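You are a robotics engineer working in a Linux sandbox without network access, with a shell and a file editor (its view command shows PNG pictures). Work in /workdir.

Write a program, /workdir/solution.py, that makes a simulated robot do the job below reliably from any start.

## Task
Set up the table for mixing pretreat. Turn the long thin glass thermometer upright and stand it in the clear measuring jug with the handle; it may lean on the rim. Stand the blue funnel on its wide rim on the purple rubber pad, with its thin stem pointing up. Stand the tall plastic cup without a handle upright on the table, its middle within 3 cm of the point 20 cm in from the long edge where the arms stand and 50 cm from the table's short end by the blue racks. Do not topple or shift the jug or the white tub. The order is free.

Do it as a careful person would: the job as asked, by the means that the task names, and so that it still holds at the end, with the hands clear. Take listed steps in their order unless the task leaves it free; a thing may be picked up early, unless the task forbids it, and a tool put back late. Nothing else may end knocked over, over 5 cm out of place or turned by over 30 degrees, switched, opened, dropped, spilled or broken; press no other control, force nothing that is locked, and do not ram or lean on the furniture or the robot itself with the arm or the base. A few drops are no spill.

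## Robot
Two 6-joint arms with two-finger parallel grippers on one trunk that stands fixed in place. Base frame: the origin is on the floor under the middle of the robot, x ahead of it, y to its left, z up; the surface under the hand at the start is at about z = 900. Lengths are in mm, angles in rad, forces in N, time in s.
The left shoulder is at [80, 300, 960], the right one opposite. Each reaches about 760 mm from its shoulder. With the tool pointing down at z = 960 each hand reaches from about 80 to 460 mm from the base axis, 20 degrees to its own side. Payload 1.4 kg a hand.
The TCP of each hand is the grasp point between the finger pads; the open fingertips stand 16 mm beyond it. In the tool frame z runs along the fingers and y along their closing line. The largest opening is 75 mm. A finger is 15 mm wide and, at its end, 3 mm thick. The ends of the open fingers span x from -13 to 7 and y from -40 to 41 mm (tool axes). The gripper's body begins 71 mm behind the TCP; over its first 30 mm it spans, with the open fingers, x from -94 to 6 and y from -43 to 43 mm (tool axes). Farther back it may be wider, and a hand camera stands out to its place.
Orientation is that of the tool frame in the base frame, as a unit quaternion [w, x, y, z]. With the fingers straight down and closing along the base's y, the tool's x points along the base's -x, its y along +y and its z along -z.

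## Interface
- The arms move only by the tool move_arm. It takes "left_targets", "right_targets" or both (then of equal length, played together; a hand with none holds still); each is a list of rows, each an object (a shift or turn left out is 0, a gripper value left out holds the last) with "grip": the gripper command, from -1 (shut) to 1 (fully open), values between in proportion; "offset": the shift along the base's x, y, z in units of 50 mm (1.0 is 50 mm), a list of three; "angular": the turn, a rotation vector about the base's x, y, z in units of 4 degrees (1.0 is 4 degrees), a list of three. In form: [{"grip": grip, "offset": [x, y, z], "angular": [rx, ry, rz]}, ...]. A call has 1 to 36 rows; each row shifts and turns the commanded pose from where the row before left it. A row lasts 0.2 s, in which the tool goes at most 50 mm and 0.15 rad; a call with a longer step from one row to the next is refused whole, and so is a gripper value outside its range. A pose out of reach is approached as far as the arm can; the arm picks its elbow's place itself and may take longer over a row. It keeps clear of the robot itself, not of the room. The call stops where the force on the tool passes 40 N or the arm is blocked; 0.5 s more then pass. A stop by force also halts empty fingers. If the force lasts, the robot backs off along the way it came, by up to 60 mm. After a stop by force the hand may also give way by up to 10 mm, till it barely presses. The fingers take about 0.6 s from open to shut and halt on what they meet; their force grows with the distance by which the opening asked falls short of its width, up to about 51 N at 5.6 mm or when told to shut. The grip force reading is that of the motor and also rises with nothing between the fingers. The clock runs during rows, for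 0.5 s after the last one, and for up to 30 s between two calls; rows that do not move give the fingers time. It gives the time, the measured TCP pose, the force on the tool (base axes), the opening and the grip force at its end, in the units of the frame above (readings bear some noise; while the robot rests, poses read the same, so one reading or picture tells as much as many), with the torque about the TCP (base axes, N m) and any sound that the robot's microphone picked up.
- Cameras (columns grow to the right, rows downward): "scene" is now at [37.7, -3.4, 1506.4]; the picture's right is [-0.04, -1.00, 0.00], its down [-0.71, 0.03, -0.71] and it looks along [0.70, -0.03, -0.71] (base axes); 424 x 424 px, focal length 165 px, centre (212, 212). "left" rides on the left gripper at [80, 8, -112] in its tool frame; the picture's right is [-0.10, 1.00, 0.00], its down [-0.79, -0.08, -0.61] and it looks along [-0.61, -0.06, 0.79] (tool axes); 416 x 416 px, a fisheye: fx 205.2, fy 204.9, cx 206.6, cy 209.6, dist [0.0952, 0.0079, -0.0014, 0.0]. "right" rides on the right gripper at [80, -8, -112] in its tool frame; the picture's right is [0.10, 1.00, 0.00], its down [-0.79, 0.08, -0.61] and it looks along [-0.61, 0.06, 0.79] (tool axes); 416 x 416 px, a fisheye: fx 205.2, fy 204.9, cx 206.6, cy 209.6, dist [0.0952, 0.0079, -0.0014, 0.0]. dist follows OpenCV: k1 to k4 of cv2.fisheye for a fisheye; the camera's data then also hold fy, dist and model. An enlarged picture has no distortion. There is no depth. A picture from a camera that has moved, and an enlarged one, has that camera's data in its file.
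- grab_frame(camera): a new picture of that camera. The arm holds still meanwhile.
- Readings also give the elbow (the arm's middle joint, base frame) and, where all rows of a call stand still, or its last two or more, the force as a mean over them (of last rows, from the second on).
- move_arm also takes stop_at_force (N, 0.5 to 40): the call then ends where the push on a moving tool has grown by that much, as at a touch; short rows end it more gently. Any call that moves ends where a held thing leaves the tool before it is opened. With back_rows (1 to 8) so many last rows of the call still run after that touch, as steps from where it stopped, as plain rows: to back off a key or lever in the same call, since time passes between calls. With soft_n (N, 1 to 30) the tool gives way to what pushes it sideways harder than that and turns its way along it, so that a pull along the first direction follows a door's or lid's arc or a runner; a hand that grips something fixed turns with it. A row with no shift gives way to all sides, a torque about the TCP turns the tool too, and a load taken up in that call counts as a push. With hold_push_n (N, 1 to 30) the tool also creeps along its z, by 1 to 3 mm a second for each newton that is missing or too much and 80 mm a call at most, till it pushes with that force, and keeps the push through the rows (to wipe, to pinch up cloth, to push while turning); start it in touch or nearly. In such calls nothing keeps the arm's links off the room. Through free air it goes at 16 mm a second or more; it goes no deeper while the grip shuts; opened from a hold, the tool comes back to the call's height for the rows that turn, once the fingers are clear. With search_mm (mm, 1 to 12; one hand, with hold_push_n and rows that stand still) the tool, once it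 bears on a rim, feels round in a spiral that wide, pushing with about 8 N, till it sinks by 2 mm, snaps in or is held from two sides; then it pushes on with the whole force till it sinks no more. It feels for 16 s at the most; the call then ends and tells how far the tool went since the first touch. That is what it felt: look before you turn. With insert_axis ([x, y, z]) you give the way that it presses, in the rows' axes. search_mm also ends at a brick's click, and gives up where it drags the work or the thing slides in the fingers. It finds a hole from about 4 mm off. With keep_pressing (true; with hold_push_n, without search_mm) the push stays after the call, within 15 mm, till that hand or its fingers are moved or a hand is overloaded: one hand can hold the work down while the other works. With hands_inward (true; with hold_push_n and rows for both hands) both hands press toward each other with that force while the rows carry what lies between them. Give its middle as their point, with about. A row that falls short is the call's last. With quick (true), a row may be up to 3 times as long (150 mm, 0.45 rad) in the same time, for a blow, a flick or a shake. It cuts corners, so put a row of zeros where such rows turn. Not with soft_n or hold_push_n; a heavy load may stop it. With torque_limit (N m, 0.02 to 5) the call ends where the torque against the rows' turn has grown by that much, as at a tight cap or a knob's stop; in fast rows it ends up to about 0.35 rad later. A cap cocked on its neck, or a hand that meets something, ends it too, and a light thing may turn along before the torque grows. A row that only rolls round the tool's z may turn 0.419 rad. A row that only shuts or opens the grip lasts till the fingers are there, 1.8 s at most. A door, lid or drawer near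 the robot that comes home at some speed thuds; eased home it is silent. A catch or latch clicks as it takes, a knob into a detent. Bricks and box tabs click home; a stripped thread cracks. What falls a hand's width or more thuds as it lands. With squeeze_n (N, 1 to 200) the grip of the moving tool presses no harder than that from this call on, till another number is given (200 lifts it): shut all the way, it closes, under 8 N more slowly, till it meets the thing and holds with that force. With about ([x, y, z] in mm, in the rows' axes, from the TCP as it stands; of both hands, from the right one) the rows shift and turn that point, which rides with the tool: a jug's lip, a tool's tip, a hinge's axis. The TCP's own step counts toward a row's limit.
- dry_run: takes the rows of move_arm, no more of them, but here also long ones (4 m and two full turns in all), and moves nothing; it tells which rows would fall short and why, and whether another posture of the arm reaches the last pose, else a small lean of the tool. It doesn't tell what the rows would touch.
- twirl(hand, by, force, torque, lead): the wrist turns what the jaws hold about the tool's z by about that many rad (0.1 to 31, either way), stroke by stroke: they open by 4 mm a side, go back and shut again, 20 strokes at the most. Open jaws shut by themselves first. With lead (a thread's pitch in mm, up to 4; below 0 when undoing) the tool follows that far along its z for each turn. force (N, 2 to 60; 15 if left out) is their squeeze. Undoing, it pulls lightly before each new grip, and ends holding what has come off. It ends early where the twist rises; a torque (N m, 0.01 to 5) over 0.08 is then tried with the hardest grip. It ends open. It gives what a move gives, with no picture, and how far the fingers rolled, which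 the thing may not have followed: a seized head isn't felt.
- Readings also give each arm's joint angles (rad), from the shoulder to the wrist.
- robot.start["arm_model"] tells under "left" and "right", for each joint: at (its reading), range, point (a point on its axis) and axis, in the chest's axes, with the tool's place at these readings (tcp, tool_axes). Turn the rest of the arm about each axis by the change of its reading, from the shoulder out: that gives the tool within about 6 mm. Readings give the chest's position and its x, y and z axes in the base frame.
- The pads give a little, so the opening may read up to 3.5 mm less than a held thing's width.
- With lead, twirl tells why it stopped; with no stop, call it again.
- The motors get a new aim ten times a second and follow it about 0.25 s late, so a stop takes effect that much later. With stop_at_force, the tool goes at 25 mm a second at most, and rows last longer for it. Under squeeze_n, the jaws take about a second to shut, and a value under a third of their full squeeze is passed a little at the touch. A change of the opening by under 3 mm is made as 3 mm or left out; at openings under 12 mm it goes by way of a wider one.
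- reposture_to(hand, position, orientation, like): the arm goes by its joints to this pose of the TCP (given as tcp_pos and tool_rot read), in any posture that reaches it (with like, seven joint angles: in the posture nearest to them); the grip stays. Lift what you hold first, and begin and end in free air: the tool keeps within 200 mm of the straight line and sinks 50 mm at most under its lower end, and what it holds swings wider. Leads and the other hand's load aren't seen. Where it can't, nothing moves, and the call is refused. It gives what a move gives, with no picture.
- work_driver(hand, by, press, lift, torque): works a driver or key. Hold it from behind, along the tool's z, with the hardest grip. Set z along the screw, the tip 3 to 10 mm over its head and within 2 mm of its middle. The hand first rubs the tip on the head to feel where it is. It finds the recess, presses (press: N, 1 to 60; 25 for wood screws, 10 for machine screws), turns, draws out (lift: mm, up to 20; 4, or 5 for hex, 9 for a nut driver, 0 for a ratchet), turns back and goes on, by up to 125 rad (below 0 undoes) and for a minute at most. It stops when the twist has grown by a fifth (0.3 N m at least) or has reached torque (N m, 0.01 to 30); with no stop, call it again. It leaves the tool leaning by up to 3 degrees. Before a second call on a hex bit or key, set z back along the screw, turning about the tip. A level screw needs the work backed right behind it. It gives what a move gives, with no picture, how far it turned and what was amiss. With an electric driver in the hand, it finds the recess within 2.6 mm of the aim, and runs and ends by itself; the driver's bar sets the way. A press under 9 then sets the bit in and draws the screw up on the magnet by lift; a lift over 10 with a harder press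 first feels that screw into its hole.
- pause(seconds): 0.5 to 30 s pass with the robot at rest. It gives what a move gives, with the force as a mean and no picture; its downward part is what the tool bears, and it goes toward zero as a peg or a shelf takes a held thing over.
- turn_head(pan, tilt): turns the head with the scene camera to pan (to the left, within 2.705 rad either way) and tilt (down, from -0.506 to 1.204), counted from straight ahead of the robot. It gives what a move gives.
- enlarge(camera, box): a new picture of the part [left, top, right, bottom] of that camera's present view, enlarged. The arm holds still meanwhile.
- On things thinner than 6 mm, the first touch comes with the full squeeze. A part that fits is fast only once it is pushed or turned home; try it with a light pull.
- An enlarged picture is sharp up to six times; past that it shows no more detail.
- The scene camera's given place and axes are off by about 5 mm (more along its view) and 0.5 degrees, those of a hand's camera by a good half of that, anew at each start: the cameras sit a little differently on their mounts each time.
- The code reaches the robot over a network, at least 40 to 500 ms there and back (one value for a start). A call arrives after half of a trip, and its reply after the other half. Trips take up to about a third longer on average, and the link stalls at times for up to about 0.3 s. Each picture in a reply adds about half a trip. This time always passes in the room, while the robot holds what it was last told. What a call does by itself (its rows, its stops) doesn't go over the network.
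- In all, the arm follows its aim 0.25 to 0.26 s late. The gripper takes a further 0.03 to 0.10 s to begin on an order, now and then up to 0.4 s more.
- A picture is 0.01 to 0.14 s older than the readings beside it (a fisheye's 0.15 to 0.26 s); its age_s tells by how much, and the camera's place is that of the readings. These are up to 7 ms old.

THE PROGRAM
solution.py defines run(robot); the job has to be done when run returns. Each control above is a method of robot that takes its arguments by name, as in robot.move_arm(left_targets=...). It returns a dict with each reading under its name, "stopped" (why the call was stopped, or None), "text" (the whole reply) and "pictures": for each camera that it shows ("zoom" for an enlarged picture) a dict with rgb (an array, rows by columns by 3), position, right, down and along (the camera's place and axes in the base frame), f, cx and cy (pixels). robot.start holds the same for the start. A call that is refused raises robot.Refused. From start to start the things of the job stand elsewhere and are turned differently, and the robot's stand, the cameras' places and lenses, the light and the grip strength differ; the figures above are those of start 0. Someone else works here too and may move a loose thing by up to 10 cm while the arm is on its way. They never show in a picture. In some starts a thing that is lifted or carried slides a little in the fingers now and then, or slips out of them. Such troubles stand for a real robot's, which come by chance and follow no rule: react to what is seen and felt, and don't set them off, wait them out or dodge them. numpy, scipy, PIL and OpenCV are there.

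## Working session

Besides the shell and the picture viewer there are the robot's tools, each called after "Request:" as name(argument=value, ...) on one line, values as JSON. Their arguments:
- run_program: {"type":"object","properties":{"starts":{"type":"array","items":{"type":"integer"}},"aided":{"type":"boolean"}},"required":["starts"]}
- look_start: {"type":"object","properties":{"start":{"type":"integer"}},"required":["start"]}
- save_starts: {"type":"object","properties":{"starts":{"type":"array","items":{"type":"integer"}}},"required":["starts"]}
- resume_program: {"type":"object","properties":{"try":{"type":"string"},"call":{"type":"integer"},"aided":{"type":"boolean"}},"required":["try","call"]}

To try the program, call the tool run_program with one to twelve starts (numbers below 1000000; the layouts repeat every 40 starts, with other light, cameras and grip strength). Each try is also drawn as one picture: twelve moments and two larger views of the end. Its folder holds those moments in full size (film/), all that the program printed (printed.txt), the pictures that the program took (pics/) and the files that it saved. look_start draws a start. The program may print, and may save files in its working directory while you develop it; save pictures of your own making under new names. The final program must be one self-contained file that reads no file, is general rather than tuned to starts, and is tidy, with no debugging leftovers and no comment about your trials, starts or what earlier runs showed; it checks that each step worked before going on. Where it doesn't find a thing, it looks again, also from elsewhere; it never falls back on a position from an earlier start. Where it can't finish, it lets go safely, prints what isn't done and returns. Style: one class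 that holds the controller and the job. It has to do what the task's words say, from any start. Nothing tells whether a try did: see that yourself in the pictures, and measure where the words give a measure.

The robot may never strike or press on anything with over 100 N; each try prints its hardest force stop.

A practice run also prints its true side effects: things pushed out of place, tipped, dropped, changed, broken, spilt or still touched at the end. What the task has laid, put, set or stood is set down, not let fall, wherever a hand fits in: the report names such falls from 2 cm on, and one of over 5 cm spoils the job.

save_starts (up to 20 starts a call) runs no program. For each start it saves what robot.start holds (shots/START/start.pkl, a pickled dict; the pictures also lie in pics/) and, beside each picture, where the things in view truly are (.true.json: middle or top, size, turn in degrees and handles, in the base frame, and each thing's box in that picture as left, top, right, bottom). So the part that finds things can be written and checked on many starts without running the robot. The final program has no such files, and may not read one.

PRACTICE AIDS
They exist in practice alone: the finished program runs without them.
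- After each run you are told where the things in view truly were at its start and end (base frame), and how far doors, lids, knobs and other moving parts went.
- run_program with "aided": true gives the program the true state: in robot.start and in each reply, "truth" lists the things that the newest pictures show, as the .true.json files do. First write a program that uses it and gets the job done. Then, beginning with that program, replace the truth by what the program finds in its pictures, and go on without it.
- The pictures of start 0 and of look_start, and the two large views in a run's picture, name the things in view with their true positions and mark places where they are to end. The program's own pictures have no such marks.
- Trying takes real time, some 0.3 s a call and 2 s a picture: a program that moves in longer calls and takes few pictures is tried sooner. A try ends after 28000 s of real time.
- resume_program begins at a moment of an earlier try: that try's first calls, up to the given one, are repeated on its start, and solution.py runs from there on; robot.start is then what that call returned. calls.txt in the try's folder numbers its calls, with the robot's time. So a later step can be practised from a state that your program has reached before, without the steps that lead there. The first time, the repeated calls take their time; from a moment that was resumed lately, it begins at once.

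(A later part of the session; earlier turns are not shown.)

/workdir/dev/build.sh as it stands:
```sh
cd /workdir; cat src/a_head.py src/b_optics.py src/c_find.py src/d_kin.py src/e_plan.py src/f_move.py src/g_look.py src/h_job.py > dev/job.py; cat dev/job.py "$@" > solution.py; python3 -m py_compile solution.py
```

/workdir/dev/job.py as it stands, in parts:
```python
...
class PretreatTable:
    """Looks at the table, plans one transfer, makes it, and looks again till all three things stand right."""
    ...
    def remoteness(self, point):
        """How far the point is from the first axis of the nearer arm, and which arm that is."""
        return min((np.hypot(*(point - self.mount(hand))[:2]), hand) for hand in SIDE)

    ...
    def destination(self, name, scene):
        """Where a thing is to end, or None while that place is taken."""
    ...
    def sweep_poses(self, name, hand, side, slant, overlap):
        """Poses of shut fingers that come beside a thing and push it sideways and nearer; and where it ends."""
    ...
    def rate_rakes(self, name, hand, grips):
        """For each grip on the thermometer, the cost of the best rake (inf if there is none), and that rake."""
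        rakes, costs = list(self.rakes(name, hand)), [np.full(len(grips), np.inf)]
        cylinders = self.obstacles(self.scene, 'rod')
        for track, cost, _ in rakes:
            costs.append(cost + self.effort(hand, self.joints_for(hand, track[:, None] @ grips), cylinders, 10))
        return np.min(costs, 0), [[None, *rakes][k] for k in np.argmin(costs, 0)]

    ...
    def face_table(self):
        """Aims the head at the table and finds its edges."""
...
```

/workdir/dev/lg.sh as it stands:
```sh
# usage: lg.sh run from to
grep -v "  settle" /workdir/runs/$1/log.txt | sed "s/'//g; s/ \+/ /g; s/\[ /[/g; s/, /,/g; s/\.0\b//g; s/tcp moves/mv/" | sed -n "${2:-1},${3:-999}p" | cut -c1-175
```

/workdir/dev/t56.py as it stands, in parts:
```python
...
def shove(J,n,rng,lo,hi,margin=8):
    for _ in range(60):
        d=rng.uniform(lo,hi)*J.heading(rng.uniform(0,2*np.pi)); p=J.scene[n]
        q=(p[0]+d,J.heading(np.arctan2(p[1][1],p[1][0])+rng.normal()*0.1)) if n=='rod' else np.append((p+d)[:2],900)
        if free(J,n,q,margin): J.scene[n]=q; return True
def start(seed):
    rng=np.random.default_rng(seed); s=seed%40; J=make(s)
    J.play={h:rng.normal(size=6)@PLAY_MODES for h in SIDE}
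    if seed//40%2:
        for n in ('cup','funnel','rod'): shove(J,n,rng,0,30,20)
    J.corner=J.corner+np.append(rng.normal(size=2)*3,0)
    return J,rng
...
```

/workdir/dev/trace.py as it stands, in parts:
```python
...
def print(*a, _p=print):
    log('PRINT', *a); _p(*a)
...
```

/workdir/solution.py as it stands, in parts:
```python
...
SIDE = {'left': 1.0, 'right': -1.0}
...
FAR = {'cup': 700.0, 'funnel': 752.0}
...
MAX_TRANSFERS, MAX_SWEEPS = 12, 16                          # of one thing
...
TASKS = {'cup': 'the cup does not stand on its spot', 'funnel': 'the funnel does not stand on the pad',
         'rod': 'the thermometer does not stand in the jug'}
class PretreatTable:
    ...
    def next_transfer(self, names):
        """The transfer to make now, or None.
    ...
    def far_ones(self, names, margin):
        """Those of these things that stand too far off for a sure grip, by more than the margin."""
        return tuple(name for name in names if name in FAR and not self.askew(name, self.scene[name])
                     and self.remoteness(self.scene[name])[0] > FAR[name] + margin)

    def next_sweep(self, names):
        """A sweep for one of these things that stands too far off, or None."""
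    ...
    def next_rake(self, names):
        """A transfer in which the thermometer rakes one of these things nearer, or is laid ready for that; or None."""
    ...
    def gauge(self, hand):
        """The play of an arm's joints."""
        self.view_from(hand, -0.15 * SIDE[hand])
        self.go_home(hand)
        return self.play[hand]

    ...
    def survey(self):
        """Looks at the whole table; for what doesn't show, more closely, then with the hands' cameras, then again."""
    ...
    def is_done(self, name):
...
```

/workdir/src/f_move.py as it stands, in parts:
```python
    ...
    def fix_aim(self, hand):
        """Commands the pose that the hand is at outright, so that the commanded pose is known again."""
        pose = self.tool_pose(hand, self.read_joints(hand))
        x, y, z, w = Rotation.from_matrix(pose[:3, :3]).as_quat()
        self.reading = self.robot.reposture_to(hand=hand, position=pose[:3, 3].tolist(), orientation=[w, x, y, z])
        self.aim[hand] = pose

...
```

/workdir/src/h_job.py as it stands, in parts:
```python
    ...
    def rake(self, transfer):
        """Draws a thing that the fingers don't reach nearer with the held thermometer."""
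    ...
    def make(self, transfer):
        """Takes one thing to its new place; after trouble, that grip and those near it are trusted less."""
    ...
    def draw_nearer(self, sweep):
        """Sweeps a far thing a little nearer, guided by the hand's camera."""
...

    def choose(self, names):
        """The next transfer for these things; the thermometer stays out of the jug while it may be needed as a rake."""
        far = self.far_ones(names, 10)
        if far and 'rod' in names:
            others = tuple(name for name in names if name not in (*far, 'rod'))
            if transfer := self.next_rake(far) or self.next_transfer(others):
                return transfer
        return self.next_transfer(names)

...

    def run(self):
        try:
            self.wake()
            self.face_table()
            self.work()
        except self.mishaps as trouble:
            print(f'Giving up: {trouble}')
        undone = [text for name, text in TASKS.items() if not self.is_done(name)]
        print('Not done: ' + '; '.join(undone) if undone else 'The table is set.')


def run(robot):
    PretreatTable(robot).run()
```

```bash
cd /workdir && python3 - <<'EOF'
p='src/h_job.py'; s=open(p).read()
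a=s.index("    def choose(self, names):"); b=s.index("    def run(self):")
s=s[:a]+'''    def choose(self, names, sweepable):
        """The next sweep or transfer for these things, or None.

        The thermometer stays out of the jug while it may be needed as a rake. If the jug's handle gets found on the
        way, the choice is made anew, as there is then more room round the jug.
        """
        handle, far = self.handle, self.far_ones(names, 10)
        step = self.next_sweep(sweepable)
        if step is None and far and 'rod' in names:
            others = tuple(name for name in names if name not in (*far, 'rod'))
            step = self.next_rake(far) or self.next_transfer(others)
        step = step or self.next_transfer(names)
        return step if self.handle is handle else self.choose(names, sweepable)

    def work(self):
        """Makes one step after the other, with a new look at the table after each."""
        transfers, sweeps = dict.fromkeys(TASKS, MAX_TRANSFERS), dict.fromkeys(FAR, MAX_SWEEPS)
        gauged = {hand: self.gauge(hand) for hand in SIDE}
        while True:
            self.play = dict(gauged)
            self.survey()
            names = tuple(name for name in TASKS if transfers[name] > 0 and name in self.scene
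                          and not self.is_done(name))
            step = self.choose(names, [name for name in names if sweeps.get(name)])
            if step is None:
                return
            if 'grip' in step:
                transfers[step['name']] -= 1
                self.make(step)
            else:
                sweeps[step['name']] -= 1
                self.draw_nearer(step)

'''+s[b:]
open(p,'w').write(s)
EOF
sh dev/build.sh && cp solution.py /tmp/new.py && cp clean_083.py solution.py; sed -n 1,30p dev/t35.py; cat dev/hook_resume.py; grep STUCK dev/t56_b.txt
```

```text
import sys; sys.argv=[sys.argv[0]]+sys.argv[1:]
exec(open('dev/t13.py').read().split("if __name__")[0])
def stats(J,h,p,load,cyl):
    if p is None: return 'None'
    T=J.tool_pose(h,p); off,tw=J.steps(T) if hasattr(J,'steps') else (np.diff(T[:,:3,3],axis=0),Rotation.from_matrix(T[1:,:3,:3]@np.swapaxes(T[:-1,:3,:3],1,2)).as_rotvec())
    w=np.maximum(np.linalg.norm(off,axis=1)/50,np.linalg.norm(tw,axis=1)/.15)
    mid=J.apply(T,load[:,:3]).mean(-2); H=mid[1:,2]-900; E=J.edge_gap(mid)[1:]; g=J.clearance(h,p,cyl,10,load)
    return 'res %.2f '%np.minimum(p-JOINT_LOW,JOINT_HIGH-p).min()+'rows %4.1f meanH %3.0f maxH %3.0f minE %4.0f over %.1f gap %3.0f/%3.0f/%3.0f'%(w.sum(),H@w/w.sum(),H.max(),E.min(),w@(E<30+H/4),g[0],g[3:-3].min(),g[-1])
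for s in map(int,sys.argv[1:]):
    J=make(s); names=('cup','funnel','rod')
    for k in range(7):
        m=J.next_transfer(names)
        if m is None: print(s,'stuck'); break
        n,h=m['name'],m['hand']; G=m['grip']; dest=J.destination(n,J.scene); final=dest is not None and np.allclose(np.hstack(dest),np.hstack(m['place'])); jug=final and n=='rod'
        if n=='rod':
            A=J.key_poses(n,h,m['from'],G,False); B=J.key_poses(n,h,m['to'],G,jug); load=J.load(n,G); cyl=J.obstacles(J.scene,n)
            a,b=J.joints_for(h,A[2]),J.joints_for(h,B[2])
            p=J.free_path(h,a,b,cyl,10,load) if jug else J.level_path(h,A[2],B[2],cyl,load)
            t0=time.time(); p2=J.low_path(h,a,b,cyl,load)
            print(s,'jug ' if jug else 'stop',stats(J,h,p,load,cyl),' || ',stats(J,h,p2,load,cyl),'%.1fs'%(time.time()-t0),flush=True)
            if jug: break
        J.scene[n]=m['place']
        if final: names=tuple(x for x in names if x!=n)


_run = run
def _job(s):
    st = {'scene': {'pad': (np.array([523.16381, 324.51539, 912.0]), np.array([-0.10453, 0.99452, 0.0])), 'rod': (np.array([566.53011, -138.27356, 905.0]), np.array([-0.62235, 0.78274, 0.0])), 'funnel': np.array([521.25865, 327.1346, 912.0]), 'cup': np.array([594.47831, -10.65199, 900.0]), 'jug': np.array([521.41327, -256.48078, 900.0]), 'tub': np.array([939.57455, 75.8251, 900.0])}, 'play': {'left': np.array([0.01407, -0.07585, 0.07195, -0.05487, 0.02479, -0.01182]), 'right': np.array([0.00217, 0.01301, -0.0136, 0.01926, 0.01088, -0.01948])}, 'corner': np.array([398.2408, 499.57036, 900.0]), 'inward': np.array([1.0, -0.00044, 0.0])}
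    s.face_table(); s.L('table', s.corner, st['corner'])
    s.scene, s.play = st['scene'], st['play']
    h = 'right'; s.fix_aim(h)
    k = int(np.argmin(np.linalg.norm(s.grips['rod'][:, :3, 3] - [205, 1.6, 11.4], axis=1) + 10 * np.abs(s.grips['rod'][:, 1, 1] - 1)))
    g = s.grips['rod'][k]; place = (s.scene['jug'], UP)
    frames = s.frames_in_jug(s.scene['jug']); to = frames[np.argmin(np.abs((frames @ g - s.true_pose(h))[:, :3, :3]).sum((1, 2)))]
    t = {'cost': 0, 'name': 'rod', 'hand': h, 'number': k, 'grip': g, 'seen grip': g, 'from': s.frames_at('rod', s.scene['rod'])[0], 'to': to, 'place': place, 'held': True, 'near': True}
    s.pick = s.carry = lambda t: None
    t['way back'] = s.carry_path(t, s.scene)[::-1]
    s.make(t); del s.pick, s.carry
    s.go_home('left'); s.work(); print([n for n in TASKS if s.is_done(n)])
def run(robot): _run(robot, _job)
252 FAIL 26s rl* fr MOVED-r cl STUCK
395 FAIL 26s fr* fl MOVED-r cl STUCK
455 FAIL 5s swf fr rr* rr MOVED-c swc swc swc STUCK
795 FAIL 23s swc fr* SLIP-f fl MOVED-r cl STUCK
844 FAIL 2s SLIP-f fl rr MOVED-c swc STUCK
895 FAIL 13s swc swf rr* rr MOVED-f cl STUCK
1017 FAIL 19s swc swc swc SLIP-r MOVED-c swc swc swc cl* fl STUCK
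```

```bash
cd /workdir && sed -n 1,30p dev/t13.py | cut -c1-260; cat > dev/t73.py <<'EOF'
# far-cup cases, rakes and sweeps fall short of their plan; old choice against new choice
exec(open('dev/t56.py').read().split("def play")[0])
def old_choose(J,names,sweepable):
    if sw:=J.next_sweep(sweepable): return sw
    far=J.far_ones(names,10)
    if far and 'rod' in names:
        others=tuple(n for n in names if n not in (*far,'rod'))
        if t:=J.next_rake(far) or J.next_transfer(others): return t
    return J.next_transfer(names)
def play(J,rng,choose):
    o=[]; names=('cup','funnel','rod'); sweeps=dict.fromkeys(M.FAR,16); count=dict.fromkeys(names,12); moved=False
    for k in range(45):
        if not names: return o,True
        m=choose(J,tuple(n for n in names if count[n]>0),[n for n in names if sweeps.get(n)])
        if m is None: o.append('STUCK'); return o,False
        n=m['name']
        if not moved and n in M.FAR and J.remoteness(J.scene[n])[0]>660:
            moved=True; p=J.scene[n]
            for _ in range(30):
                J.scene[n]=p
                if shove(J,n,rng,60,100) and J.remoteness(J.scene[n])[0]>J.remoteness(p)[0]+30: break
            o.append('MOVED-%s%d'%(n[0],J.remoteness(J.scene[n])[0])); continue
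        if 'grip' not in m:
            sweeps[n]-=1
            for slant,overlap in itertools.product(np.radians(np.arange(-9,20,3)),range(14,46,2)):
                poses,place=J.sweep_poses(n,m['hand'],m['side'],slant,overlap)
                if np.allclose(poses,m['poses']): J.scene[n]=J.scene[n]+rng.uniform(0.7,1)*(place-J.scene[n]); break
            o.append('sw'+n[0]); continue
        count[n]-=1
        if 'raked' in m:
            n=m['raked']; _,(r,)=J.rate_rakes(n,m['hand'],m['grip'][None]); J.scene[n]=J.scene[n]+rng.uniform(0.55,1)*(r[2]-J.scene[n]); o.append('RAKE'+n[0]); continue
        dest=J.destination(n,J.scene); final=dest is not None and np.allclose(np.hstack(dest),np.hstack(m['place']))
        o.append(n[0]+m['hand'][0]+('' if final else '*')); J.scene[n]=m['place']; J.laid[n].append(m['place'])
        names=tuple(x for x in names if x!=n)+(() if final else (n,))
    o.append('LONG'); return o,False
def one(seed):
    out=[]
    for choose in (old_choose,PretreatTable.choose):
        J,rng=start(seed); o,ok=play(J,rng,choose); out.append((ok,' '.join(o)))
        if J.handle is None: out.append(out[0]); break
    if not out[1][0]: pickle.dump(J.__dict__,open('dev/stuck/far%d.pkl'%seed,'wb'))
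    return '%d old %s new %s | %s'%(seed,out[0][0],out[1][0],out[1][1])+('' if out[0][1]==out[1][1] else '  || OLD '+out[0][1])
if __name__=='__main__':
    with Pool(2) as p:
        for r in p.imap_unordered(one,range(int(sys.argv[1]),int(sys.argv[2])) if len(sys.argv)==3 else list(map(int,sys.argv[1:]))): print(r,flush=True)
EOF
export OMP_NUM_THREADS=1 OPENBLAS_NUM_THREADS=1; timeout 560 python3 dev/t73.py 2000 2160 > dev/t73_a.txt 2>&1; wc -l dev/t73_a.txt; cut -d' ' -f2-5 dev/t73_a.txt | sort | uniq -c; grep -E "False|OLD" dev/t73_a.txt | cut -c1-220
```

```text
import sys,glob,pickle,time,json,collections,numpy as np
np.set_printoptions(precision=1,suppress=True,linewidth=200)
exec(''.join(open('src/'+f).read() for f in ('a_head.py','b_optics.py','c_find.py','d_kin.py','e_plan.py')))
PretreatTable.is_done=lambda s,n:(np.linalg.norm(s.scene[n]-s.on_table(200,500))<21 if n=='cup' else s.pad_gap(s.scene['pad'],s.scene[n])<-24)
PretreatTable.view_round=lambda *a:None; PretreatTable.find_handle=lambda s,*a:s.true_handle
def make(s):
    T={}
    for c in ('scene','left','right'):
        for t in json.load(open(f'shots/{s}/pics/000_{c}.true.json'))['things']: T.setdefault(t['name'],t)
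    J=PretreatTable.__new__(PretreatTable); J.play={h:np.zeros(6) for h in SIDE}; J.inward=np.array([1.,0,0]); J.last_seen={}; J.laid={n:[] for n in TASKS}; J.handle=None; J.sweep_limit=dict.fromkeys(FAR,FINGER_REACH)
    far=T.get('white table far end'); J.corner=(np.array(far.get('top',far.get('centre')))+[-380,520,0]) if far else np.array([300,500,900.])
    way=lambda n:J.heading(np.radians(T[n]['yaw']))
    def c(n,back=0,z=900): p=np.array(T[n]['centre'])-back*way(n); p[2]=z; return p
    J.scene={'cup':c('plastic cup'),'funnel':c('funnel',10),'jug':c('measuring jug',15),'tub':c('white ink tub'),'pad':(c('rubber pad',0,912),way('rubber pad')),'rod':(c('lab thermometer',150,905),way('lab thermometer'))}
    J.true_handle=J.heading(np.radians(T['measuring jug']['yaw']+np.array([-5,5])))
    J.grips={};J.grip_costs={}
    for n in ('cup','funnel','rod'):
        J.grips[n],J.grip_costs[n]=map(np.array,zip(*getattr(J,n+'_grips')()))
    J.mistrust={(n,h):np.zeros(len(J.grips[n])) for n in J.grips for h in SIDE}
    return J
def sim(s):
    J=make(s); names=('cup','funnel','rod'); t0=time.time(); o=[]
    for k in range(7):
        if not names: break
        while w:=J.next_sweep([n for n in names if n in FAR]):
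            n,h=w['name'],w['hand']; P=w['poses']; v=(P[3]-P[2])[:2,3]; u=J.unit(P[0][:2,2]); lat=np.array([-u[1],u[0]])*w['side']; L=v@lat
            J.scene[n]=J.scene[n]+np.append(L*lat-0.33*L*u,0); o.append('%s%+d %.0f'%(n[0].upper(),w['side'],np.hypot(*(J.scene[n]-J.mount(h))[:2])))
        m=J.next_transfer(names)
        if m is None: o.append('STUCK '+','.join(names)); break
        n,h=m['name'],m['hand']; G=m['grip']; dest=J.destination(n,J.scene); final=dest is not None and np.allclose(np.hstack(dest),np.hstack(m['place'])); jug=final and n=='rod'
160 dev/t73_a.txt
      3 old False new False
      3 old False new True
    154 old True new True
2017 old False new True | MOVED-c832 RAKEc fl RAKEc swc swc swc RAKEc rr cr  || OLD MOVED-c832 RAKEc fl RAKEc swc swc swc rr STUCK
2057 old False new True | MOVED-c808 RAKEc fl RAKEc swc swc swc swc RAKEc swc swc rr cr  || OLD MOVED-c808 RAKEc fl RAKEc swc swc swc swc rr STUCK
2084 old False new False | rr cl MOVED-f778 STUCK
2108 old True new True | RAKEf MOVED-f815 RAKEf RAKEf fr* fl rr* rr cl  || OLD RAKEf MOVED-f815 RAKEf rr* RAKEf fr* fl cl rr
2124 old False new False | rr MOVED-c752 fl STUCK
2150 old False new False | rl* rr MOVED-c789 fl STUCK
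2148 old False new True | RAKEf MOVED-f835 RAKEf RAKEf fr* fl rr cl  || OLD RAKEf MOVED-f835 RAKEf rr cl STUCK
```

```bash
cd /workdir && grep -n "def wake" -A22 src/f_move.py; grep -n "def go_home" -A16 src/f_move.py; grep -n "def fix_aim" -A10 src/f_move.py; cat > dev/hook_far.py <<'EOF'


_run = run
def _job(s):
    s.face_table()
    for h in SIDE: s.fix_aim(h)
    s.work(); print([n for n in TASKS if s.is_done(n)])
def run(robot): _run(robot, _job)
EOF
sh dev/build.sh dev/trace.py dev/hook_far.py
```

```text
128:    def wake(self):
129-        """Folds both arms back from the table and swings them out of the scene camera's view."""
130-        for hand in SIDE:
131-            self.open_to(hand, 20)
132-            pose = self.read_pose(hand)
133-            if pose[2, 3] < 1000:
134-                self.command(hand, [self.drawn_back(hand, pose, 10, 45)], 0.6)
135-            start = self.read_joints(hand)
136-            shapes = [np.array([start[0], *shape, 0, 0]) for shape in (*FOLDED, HOME[1:4])]
137-            self.follow(hand, self.through([start, *shapes, self.home(hand)], 0.04), 0.9)
138-            self.fix_aim(hand)
139-
118:    def go_home(self, hand):
119-        """Takes the empty hand up and out of the way."""
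120-        path = self.empty_path(hand, self.home(hand))
121-        if path is None:
122-            q = self.true_joints(hand)
123-            back = self.joints_for(hand, self.drawn_back(hand, self.true_pose(hand), 50, 50))
124-            path = self.through([q, q if np.isnan(back[0]) else back, np.append(q[0], HOME[1:]), self.home(hand)], 0.04)
125-        self.follow(hand, path, 0.9)
126-        self.fix_aim(hand)
127-
128-    def wake(self):
129-        """Folds both arms back from the table and swings them out of the scene camera's view."""
130-        for hand in SIDE:
131-            self.open_to(hand, 20)
132-            pose = self.read_pose(hand)
133-            if pose[2, 3] < 1000:
134-                self.command(hand, [self.drawn_back(hand, pose, 10, 45)], 0.6)
107:    def fix_aim(self, hand):
108-        """Commands the pose that the hand is at outright, so that the commanded pose is known again."""
109-        pose = self.tool_pose(hand, self.read_joints(hand))
110-        x, y, z, w = Rotation.from_matrix(pose[:3, :3]).as_quat()
111-        self.reading = self.robot.reposture_to(hand=hand, position=pose[:3, 3].tolist(), orientation=[w, x, y, z])
112-        self.aim[hand] = pose
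113-
114-    def empty_path(self, hand, end):
115-        """Joint angles that take the empty hand from where it is to that posture, or None."""
116-        return self.free_path(hand, self.true_joints(hand), end, self.obstacles(self.scene), self.width(hand))
117-
```

Request:
resume_program(try="086_start6137", call=198)

```text
start 6137: the program ran to its end; ended at 647 s after 125 calls; force stops 0; side effects: none; picture: runs/088_start6137/film.png
truly, at the start (base frame, mm): lab thermometer middle [507.0, -211.0, 905.0], turned 78.0 degrees; measuring jug middle [693.0, -313.0, 972.0], turned 112.0 degrees; funnel middle [710.0, -85.0, 962.0], turned 41.0 degrees; rubber pad middle [640.0, 201.0, 906.0], turned -94.0 degrees; plastic cup middle [797.0, 100.0, 970.0], turned 0.0 degrees; white table far end top [730.0, -170.0, 900.0], turned 0.0 degrees; white ink tub middle [1040.0, -100.0, 954.0], turned -23.0 degrees
truly, at the end (base frame, mm): lab thermometer middle [647.0, -328.0, 1053.0], turned -177.0 degrees; measuring jug middle [693.0, -313.0, 972.0], turned 113.0 degrees; funnel middle [642.0, 202.0, 974.0], turned 61.0 degrees; rubber pad middle [640.0, 201.0, 906.0], turned -94.0 degrees; plastic cup middle [560.0, -155.0, 970.0], turned 53.0 degrees; white table far end top [730.0, -170.0, 900.0], turned 0.0 degrees; white ink tub middle [1040.0, -100.0, 954.0], turned -23.0 degrees
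['cup', 'funnel', 'rod']
```

```bash
cd /workdir && sh dev/lg.sh 088_start6137 | grep -E "SURVEY|MAKE|SWEEP|RAKE|raked|PRINT"; sh dev/build.sh && cp solution.py clean_089.py && rm -rf src_bak_089 && cp -r src src_bak_089 && diff clean_083.py solution.py; awk 'length>120' solution.py | wc -l; python3 -m pyflakes solution.py 2>/dev/null; grep -nE "open\(|pickle|imwrite|truth|np\.save|np\.load" solution.py
```

```text
#18 453s SURVEY {pad: [637,199,912,10,99,0],rod: [484,-351,905,10,100,0],funnel: [638,193,912],cup: [777,-160,900],jug: [703,-328,900],tub: [1042,-100,900]} [funnel]
#19 453s MAKE rod right cost 3.1 tilt 82 [205. 1.6 11.4] to [484.2 -351.5 905. 0.1 1. 0. ]
#32 492s RAKE cup
#40 511s raked to [732.8 -186.5 900. ]
#54 536s SURVEY {pad: [637,199,912,10,99,0],rod: [489,-354,905,8,100,0],funnel: [638,193,912],cup: [746,-186,900],jug: [703,-328,900],tub: [1042,-100,900]} [funnel]
#54 536s MAKE rod right cost 1.8 tilt 82 [205. 1.6 11.4] to [702.5 -328.1 900. 0. 0. 1. ]
#96 600s SURVEY {pad: [637,200,912,3,100,0],funnel: [638,193,912],cup: [746,-186,900],jug: [702,-328,900],tub: [1042,-100,900],rod: [702,-328,900,-18,2,98]} [funnel,rod]
#96 600s MAKE cup right cost 8.8 tilt 18 [0.2 47.4 141.4] to [551.5 -152.2 900. ]
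#125 645s SURVEY {pad: [637,200,912,3,100,0],funnel: [638,193,912],cup: [562,-156,900],jug: [702,-328,900],tub: [1042,-100,900],rod: [702,-328,900,-14,2,99]} [cup,funnel,rod]
PRINT [cup,funnel,rod]
1972,1975c1972,1980
<     def choose(self, names):
<         """The next transfer for these things; the thermometer stays out of the jug while it may be needed as a rake."""
<         far = self.far_ones(names, 10)
<         if far and 'rod' in names:
---
>     def choose(self, names, sweepable):
>         """The next sweep or transfer for these things, or None.
> 
>         The thermometer stays out of the jug while it may be needed as a rake. If the jug's handle gets found on the
>         way, the choice is made anew, as there is then more room round the jug.
>         """
>         handle, far = self.handle, self.far_ones(names, 10)
>         step = self.next_sweep(sweepable)
>         if step is None and far and 'rod' in names:
1977,1979c1982,1984
<             if transfer := self.next_rake(far) or self.next_transfer(others):
<                 return transfer
<         return self.next_transfer(names)
---
>             step = self.next_rake(far) or self.next_transfer(others)
>         step = step or self.next_transfer(names)
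>         return step if self.handle is handle else self.choose(names, sweepable)
1990,1996c1995,1996
<             if sweep := self.next_sweep([name for name in names if sweeps.get(name)]):
<                 sweeps[sweep['name']] -= 1
<                 self.draw_nearer(sweep)
<             elif transfer := self.choose(names):
<                 transfers[transfer['name']] -= 1
<                 self.make(transfer)
<             else:
---
>             step = self.choose(names, [name for name in names if sweeps.get(name)])
>             if step is None:
1997a1998,2003
>             if 'grip' in step:
>                 transfers[step['name']] -= 1
>                 self.make(step)
>             else:
>                 sweeps[step['name']] -= 1
>                 self.draw_nearer(step)
0
```

View /workdir/runs/088_start6137/film.png

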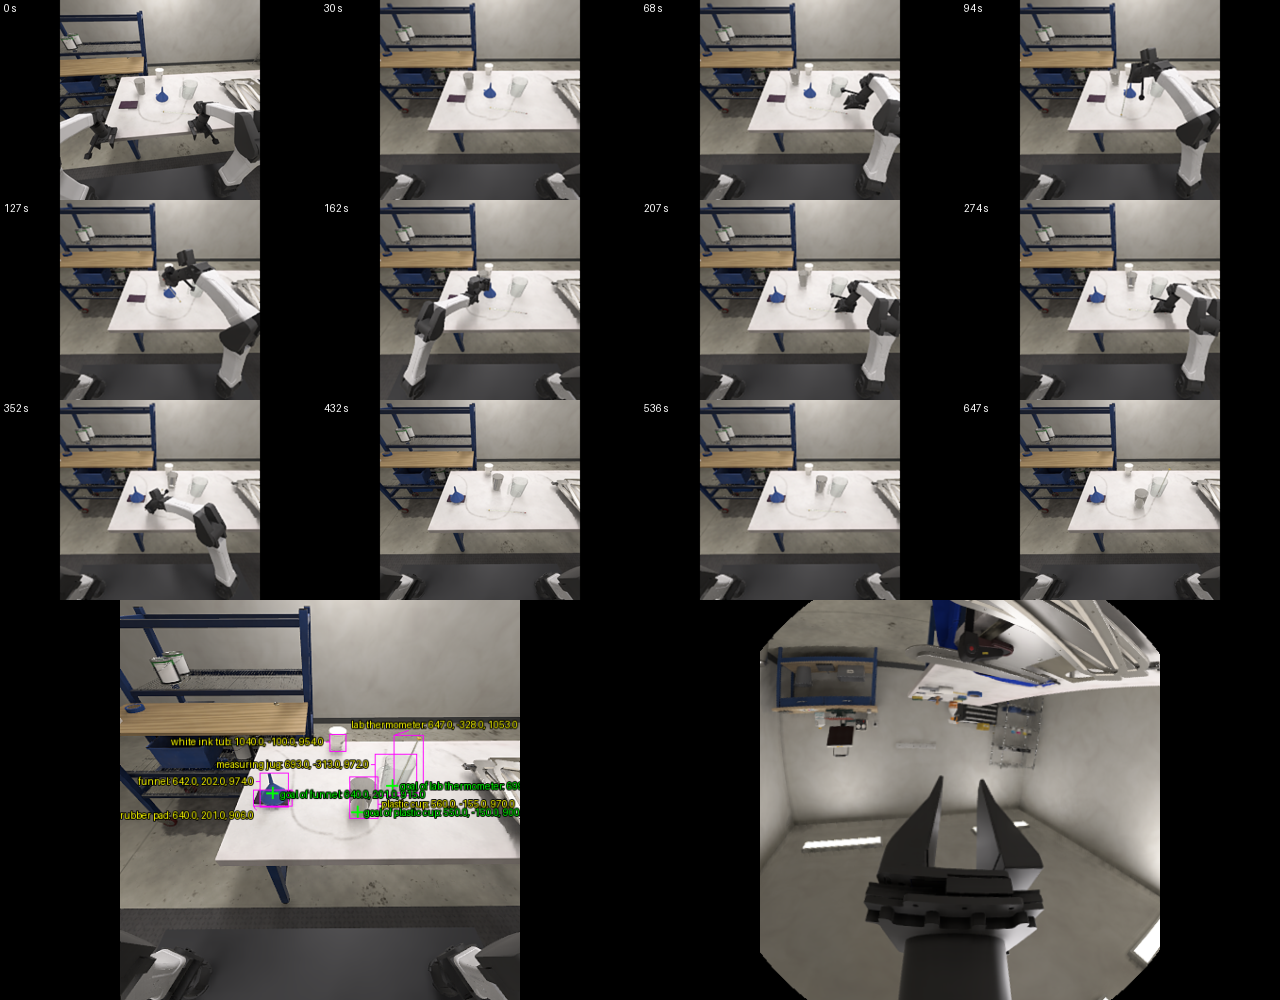

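Request:
run_program(starts=[6140,6141,6142,6143,6144,6145,6146,6147,6148,6149])

```text
start 6140: the program ran to its end; ended at 238 s after 130 calls; force stops 0; side effects: none; picture: runs/089_start6140/film.png
truly, at the start (base frame, mm): lab thermometer middle [470.0, -44.0, 905.0], turned 115.0 degrees; measuring jug middle [505.0, -457.0, 972.0], turned -134.0 degrees; funnel middle [647.0, -135.0, 962.0], turned -86.0 degrees; rubber pad middle [430.0, 204.0, 906.0], turned -112.0 degrees; plastic cup middle [714.0, 119.0, 970.0], turned -5.0 degrees; white table far end top [730.0, -170.0, 900.0], turned 0.0 degrees; white ink tub middle [886.0, 42.0, 954.0], turned 163.0 degrees
truly, at the end (base frame, mm): lab thermometer middle [463.0, -447.0, 1053.0], turned -178.0 degrees; measuring jug middle [505.0, -457.0, 972.0], turned -134.0 degrees; funnel middle [434.0, 189.0, 974.0], turned -64.0 degrees; rubber pad middle [430.0, 204.0, 906.0], turned -112.0 degrees; plastic cup middle [552.0, -163.0, 970.0], turned -28.0 degrees; white table far end top [730.0, -170.0, 900.0], turned 0.0 degrees; white ink tub middle [886.0, 42.0, 954.0], turned 163.0 degrees
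Moving the funnel: the right hand does not see the funnel where it was
The table is set.

start 6141: the program ran to its end; ended at 207 s after 118 calls; force stops 0; side effects: none; picture: runs/089_start6141/film.png
truly, at the start (base frame, mm): lab thermometer middle [442.0, -6.0, 905.0], turned 20.0 degrees; measuring jug middle [460.0, -264.0, 972.0], turned -32.0 degrees; funnel middle [605.0, 178.0, 962.0], turned 132.0 degrees; rubber pad middle [428.0, 306.0, 906.0], turned 85.0 degrees; plastic cup middle [689.0, 353.0, 970.0], turned 137.0 degrees; white table far end top [680.0, -70.0, 900.0], turned 0.0 degrees; white ink tub middle [776.0, 71.0, 954.0], turned -90.0 degrees; sleeve hoop middle [427.0, -654.0, 989.0], turned -16.0 degrees; sleeve hoop middle [443.0, -660.0, 974.0], turned 0.0 degrees; bar clamp middle [322.0, -854.0, 791.0], turned 0.0 degrees
truly, at the end (base frame, mm): lab thermometer middle [410.0, -215.0, 1053.0], turned 132.0 degrees; measuring jug middle [460.0, -264.0, 972.0], turned -31.0 degrees; funnel middle [421.0, 308.0, 974.0], turned 142.0 degrees; rubber pad middle [428.0, 306.0, 906.0], turned 85.0 degrees; plastic cup middle [510.0, -51.0, 970.0], turned 98.0 degrees; white table far end top [680.0, -70.0, 900.0], turned 0.0 degrees; white ink tub middle [776.0, 71.0, 954.0], turned -90.0 degrees; sleeve hoop middle [427.0, -654.0, 989.0], turned -16.0 degrees; sleeve hoop middle [443.0, -660.0, 974.0], turned 0.0 degrees; bar clamp middle [322.0, -854.0, 791.0], turned 0.0 degrees
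The table is set.

start 6142: the program ran to its end; ended at 406 s after 220 calls; force stops 0; side effects: none; picture: runs/089_start6142/film.png
truly, at the start (base frame, mm): lab thermometer middle [477.0, -67.0, 905.0], turned -118.0 degrees; measuring jug middle [547.0, -429.0, 972.0], turned -144.0 degrees; funnel middle [802.0, -131.0, 962.0], turned 79.0 degrees; rubber pad middle [477.0, 209.0, 906.0], turned -57.0 degrees; plastic cup middle [827.0, 170.0, 970.0], turned 42.0 degrees; white table far end top [780.0, -220.0, 900.0], turned 0.0 degrees; white ink tub middle [977.0, 41.0, 954.0], turned 60.0 degrees
truly, at the end (base frame, mm): lab thermometer middle [498.0, -419.0, 1054.0], turned 173.0 degrees; measuring jug middle [537.0, -428.0, 972.0], turned -142.0 degrees; funnel middle [471.0, 220.0, 974.0], turned 126.0 degrees; rubber pad middle [477.0, 209.0, 906.0], turned -57.0 degrees; plastic cup middle [598.0, -195.0, 970.0], turned -19.0 degrees; white table far end top [780.0, -220.0, 900.0], turned 0.0 degrees; white ink tub middle [977.0, 41.0, 954.0], turned 60.0 degrees
The table is set.

start 6143: the program ran to its end; ended at 463 s after 198 calls; force stops 0; side effects: none; picture: runs/089_start6143/film.png
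truly, at the start (base frame, mm): lab thermometer middle [437.0, -204.0, 905.0], turned -132.0 degrees; measuring jug middle [501.0, -494.0, 972.0], turned -5.0 degrees; funnel middle [830.0, -271.0, 962.0], turned 62.0 degrees; rubber pad middle [516.0, 132.0, 906.0], turned -90.0 degrees; plastic cup middle [796.0, 115.0, 970.0], turned 32.0 degrees; white table far end top [680.0, -220.0, 900.0], turned 0.0 degrees; white ink tub middle [1006.0, -31.0, 954.0], turned 98.0 degrees; sleeve hoop middle [427.0, -804.0, 989.0], turned -16.0 degrees; sleeve hoop middle [443.0, -810.0, 974.0], turned 0.0 degrees
truly, at the end (base frame, mm): lab thermometer middle [452.0, -473.0, 1028.0], turned 140.0 degrees; measuring jug middle [500.0, -494.0, 972.0], turned -5.0 degrees; funnel middle [515.0, 126.0, 974.0], turned 127.0 degrees; rubber pad middle [516.0, 132.0, 906.0], turned -90.0 degrees; plastic cup middle [512.0, -205.0, 970.0], turned 36.0 degrees; white table far end top [680.0, -220.0, 900.0], turned 0.0 degrees; white ink tub middle [1006.0, -31.0, 954.0], turned 98.0 degrees
Drawing the cup nearer: the left hand does not see the cup where it was
The table is set.

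start 6144: the program ran to its end; ended at 315 s after 176 calls; force stops 0; side effects: none; picture: runs/089_start6144/film.png
truly, at the start (base frame, mm): lab thermometer middle [463.0, 9.0, 905.0], turned 77.0 degrees; measuring jug middle [662.0, -335.0, 972.0], turned -20.0 degrees; funnel middle [645.0, -52.0, 962.0], turned 96.0 degrees; rubber pad middle [619.0, 329.0, 906.0], turned -60.0 degrees; plastic cup middle [797.0, 325.0, 970.0], turned -170.0 degrees; white table far end top [780.0, -20.0, 900.0], turned 0.0 degrees; white ink tub middle [874.0, -20.0, 954.0], turned -131.0 degrees; sleeve hoop middle [527.0, -604.0, 989.0], turned -16.0 degrees; sleeve hoop middle [543.0, -610.0, 974.0], turned 0.0 degrees
truly, at the end (base frame, mm): lab thermometer middle [601.0, -311.0, 1030.0], turned -171.0 degrees; measuring jug middle [662.0, -335.0, 972.0], turned -20.0 degrees; funnel middle [609.0, 330.0, 974.0], turned 132.0 degrees; rubber pad middle [619.0, 329.0, 906.0], turned -60.0 degrees; plastic cup middle [615.0, 0.0, 970.0], turned -110.0 degrees; white ink tub middle [874.0, -20.0, 954.0], turned -131.0 degrees
truly, parts that move: second cuff lock turns from 0 (shut) to 100 (open) degrees: -1 at the start, -1 to -1 on the way, -1 at the end
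The table is set.

start 6145: the program ran to its end; ended at 318 s after 151 calls; force stops 0; side effects: none; picture: runs/089_start6145/film.png
truly, at the start (base frame, mm): lab thermometer middle [440.0, 57.0, 905.0], turned -119.0 degrees; measuring jug middle [614.0, -260.0, 972.0], turned 88.0 degrees; funnel middle [751.0, -17.0, 962.0], turned 68.0 degrees; rubber pad middle [562.0, 292.0, 906.0], turned -126.0 degrees; plastic cup middle [766.0, 395.0, 970.0], turned -133.0 degrees; white table far end top [680.0, -20.0, 900.0], turned 0.0 degrees; white ink tub middle [936.0, 2.0, 954.0], turned 94.0 degrees; sleeve hoop middle [427.0, -604.0, 989.0], turned -16.0 degrees; sleeve hoop middle [443.0, -610.0, 974.0], turned 0.0 degrees; bar clamp middle [322.0, -804.0, 791.0], turned 0.0 degrees; sleeve platen middle [473.0, -809.0, 941.0], turned 0.0 degrees
truly, at the end (base frame, mm): lab thermometer middle [576.0, -312.0, 1053.0], turned -131.0 degrees; measuring jug middle [614.0, -260.0, 972.0], turned 88.0 degrees; funnel middle [555.0, 299.0, 974.0], turned 104.0 degrees; rubber pad middle [562.0, 292.0, 906.0], turned -126.0 degrees; plastic cup middle [510.0, -2.0, 970.0], turned -132.0 degrees; white table far end top [680.0, -20.0, 900.0], turned 0.0 degrees; white ink tub middle [936.0, 2.0, 954.0], turned 94.0 degrees; sleeve hoop middle [427.0, -604.0, 989.0], turned -16.0 degrees; bar clamp middle [322.0, -804.0, 791.0], turned 0.0 degrees; sleeve hoop middle [443.0, -610.0, 974.0], turned 0.0 degrees
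truly, parts that move: second cuff lock turns from 0 (shut) to 100 (open) degrees: -1 at the start, -1 to -1 on the way, -1 at the end
Moving the rod: the right arm stopped: stopped in row 11 (right hand): the held thing left the tool; the commanded pose is now the measured one
The table is set.

start 6146: the program ran to its end; ended at 551 s after 307 calls; force stops 0; side effects: none; picture: runs/089_start6146/film.png
truly, at the start (base frame, mm): lab thermometer middle [478.0, 28.0, 905.0], turned 107.0 degrees; measuring jug middle [492.0, -340.0, 972.0], turned -122.0 degrees; funnel middle [683.0, -75.0, 962.0], turned -106.0 degrees; rubber pad middle [627.0, 180.0, 906.0], turned 128.0 degrees; plastic cup middle [831.0, 288.0, 970.0], turned -80.0 degrees; white table far end top [780.0, -120.0, 900.0], turned 0.0 degrees; white ink tub middle [932.0, -11.0, 954.0], turned -90.0 degrees
truly, at the end (base frame, mm): lab thermometer middle [500.0, -275.0, 1053.0], turned 88.0 degrees; measuring jug middle [492.0, -340.0, 972.0], turned -122.0 degrees; funnel middle [622.0, 165.0, 974.0], turned -85.0 degrees; rubber pad middle [627.0, 180.0, 906.0], turned 128.0 degrees; plastic cup middle [597.0, -106.0, 970.0], turned -102.0 degrees; white ink tub middle [932.0, -11.0, 954.0], turned -90.0 degrees
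Moving the cup: the left arm stopped: stopped in row 2 (left hand): the held thing left the tool; the commanded pose is now the measured one
The table is set.

start 6147: the program ran to its end; ended at 213 s after 111 calls; force stops 0; side effects: none; picture: runs/089_start6147/film.png
truly, at the start (base frame, mm): lab thermometer middle [421.0, -19.0, 905.0], turned 50.0 degrees; measuring jug middle [398.0, -258.0, 972.0], turned -100.0 degrees; funnel middle [666.0, -100.0, 962.0], turned -111.0 degrees; rubber pad middle [417.0, 231.0, 906.0], turned -67.0 degrees; plastic cup middle [625.0, 302.0, 970.0], turned -130.0 degrees; white table far end top [680.0, -20.0, 900.0], turned 0.0 degrees; white ink tub middle [783.0, 144.0, 954.0], turned 77.0 degrees; sleeve hoop middle [427.0, -604.0, 989.0], turned -16.0 degrees; sleeve hoop middle [443.0, -610.0, 974.0], turned 0.0 degrees; bar clamp middle [322.0, -804.0, 791.0], turned 0.0 degrees; sleeve platen middle [473.0, -809.0, 941.0], turned 0.0 degrees
truly, at the end (base frame, mm): lab thermometer middle [394.0, -189.0, 1052.0], turned 101.0 degrees; measuring jug middle [398.0, -258.0, 972.0], turned -100.0 degrees; funnel middle [419.0, 226.0, 974.0], turned -60.0 degrees; rubber pad middle [417.0, 231.0, 906.0], turned -67.0 degrees; plastic cup middle [499.0, -4.0, 970.0], turned -169.0 degrees; white table far end top [680.0, -20.0, 900.0], turned 0.0 degrees; white ink tub middle [783.0, 144.0, 954.0], turned 77.0 degrees; sleeve hoop middle [427.0, -604.0, 989.0], turned -16.0 degrees; bar clamp middle [322.0, -804.0, 791.0], turned 0.0 degrees; sleeve hoop middle [443.0, -610.0, 974.0], turned 0.0 degrees
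The table is set.

start 6148: the program ran to its end; ended at 407 s after 224 calls; force stops 0; side effects: none; picture: runs/089_start6148/film.png
truly, at the start (base frame, mm): lab thermometer middle [491.0, -91.0, 905.0], turned 48.0 degrees; measuring jug middle [668.0, -318.0, 972.0], turned 7.0 degrees; funnel middle [796.0, -84.0, 962.0], turned 141.0 degrees; rubber pad middle [566.0, 330.0, 906.0], turned 177.0 degrees; plastic cup middle [708.0, 95.0, 970.0], turned -114.0 degrees; white table far end top [730.0, -70.0, 900.0], turned 0.0 degrees; white ink tub middle [916.0, 133.0, 954.0], turned -178.0 degrees; sleeve hoop middle [477.0, -654.0, 989.0], turned -16.0 degrees; sleeve hoop middle [493.0, -660.0, 974.0], turned 0.0 degrees
truly, at the end (base frame, mm): lab thermometer middle [608.0, -323.0, 1024.0], turned -166.0 degrees; measuring jug middle [668.0, -318.0, 972.0], turned 7.0 degrees; funnel middle [557.0, 321.0, 974.0], turned -145.0 degrees; rubber pad middle [566.0, 330.0, 906.0], turned 177.0 degrees; plastic cup middle [547.0, -58.0, 970.0], turned -133.0 degrees; white table far end top [730.0, -70.0, 900.0], turned 0.0 degrees; white ink tub middle [916.0, 133.0, 954.0], turned -178.0 degrees; sleeve hoop middle [477.0, -654.0, 989.0], turned -16.0 degrees
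truly, parts that move: second cuff lock turns from 0 (shut) to 100 (open) degrees: -1 at the start, -1 to -1 on the way, -1 at the end
Moving the rod: the right hand does not see the rod where it was
The table is set.

start 6149: the program ran to its end; ended at 389 s after 211 calls; force stops 0; side effects: none; picture: runs/089_start6149/film.png
truly, at the start (base frame, mm): lab thermometer middle [537.0, 73.0, 905.0], turned -38.0 degrees; measuring jug middle [561.0, -325.0, 972.0], turned 147.0 degrees; funnel middle [770.0, 162.0, 962.0], turned -102.0 degrees; rubber pad middle [563.0, 322.0, 906.0], turned -37.0 degrees; plastic cup middle [772.0, 317.0, 970.0], turned 156.0 degrees; white table far end top [830.0, -70.0, 900.0], turned 0.0 degrees; white ink tub middle [966.0, 225.0, 954.0], turned 160.0 degrees
truly, at the end (base frame, mm): lab thermometer middle [522.0, -332.0, 1053.0], turned -178.0 degrees; measuring jug middle [561.0, -325.0, 972.0], turned 147.0 degrees; funnel middle [561.0, 306.0, 974.0], turned -91.0 degrees; rubber pad middle [563.0, 322.0, 906.0], turned -37.0 degrees; plastic cup middle [650.0, -53.0, 970.0], turned 174.0 degrees; white table far end top [830.0, -70.0, 900.0], turned 0.0 degrees; white ink tub middle [966.0, 225.0, 954.0], turned 160.0 degrees
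Drawing the cup nearer: the left hand does not see the cup where it was
Moving the funnel: no clear way for the left arm
The table is set.
```

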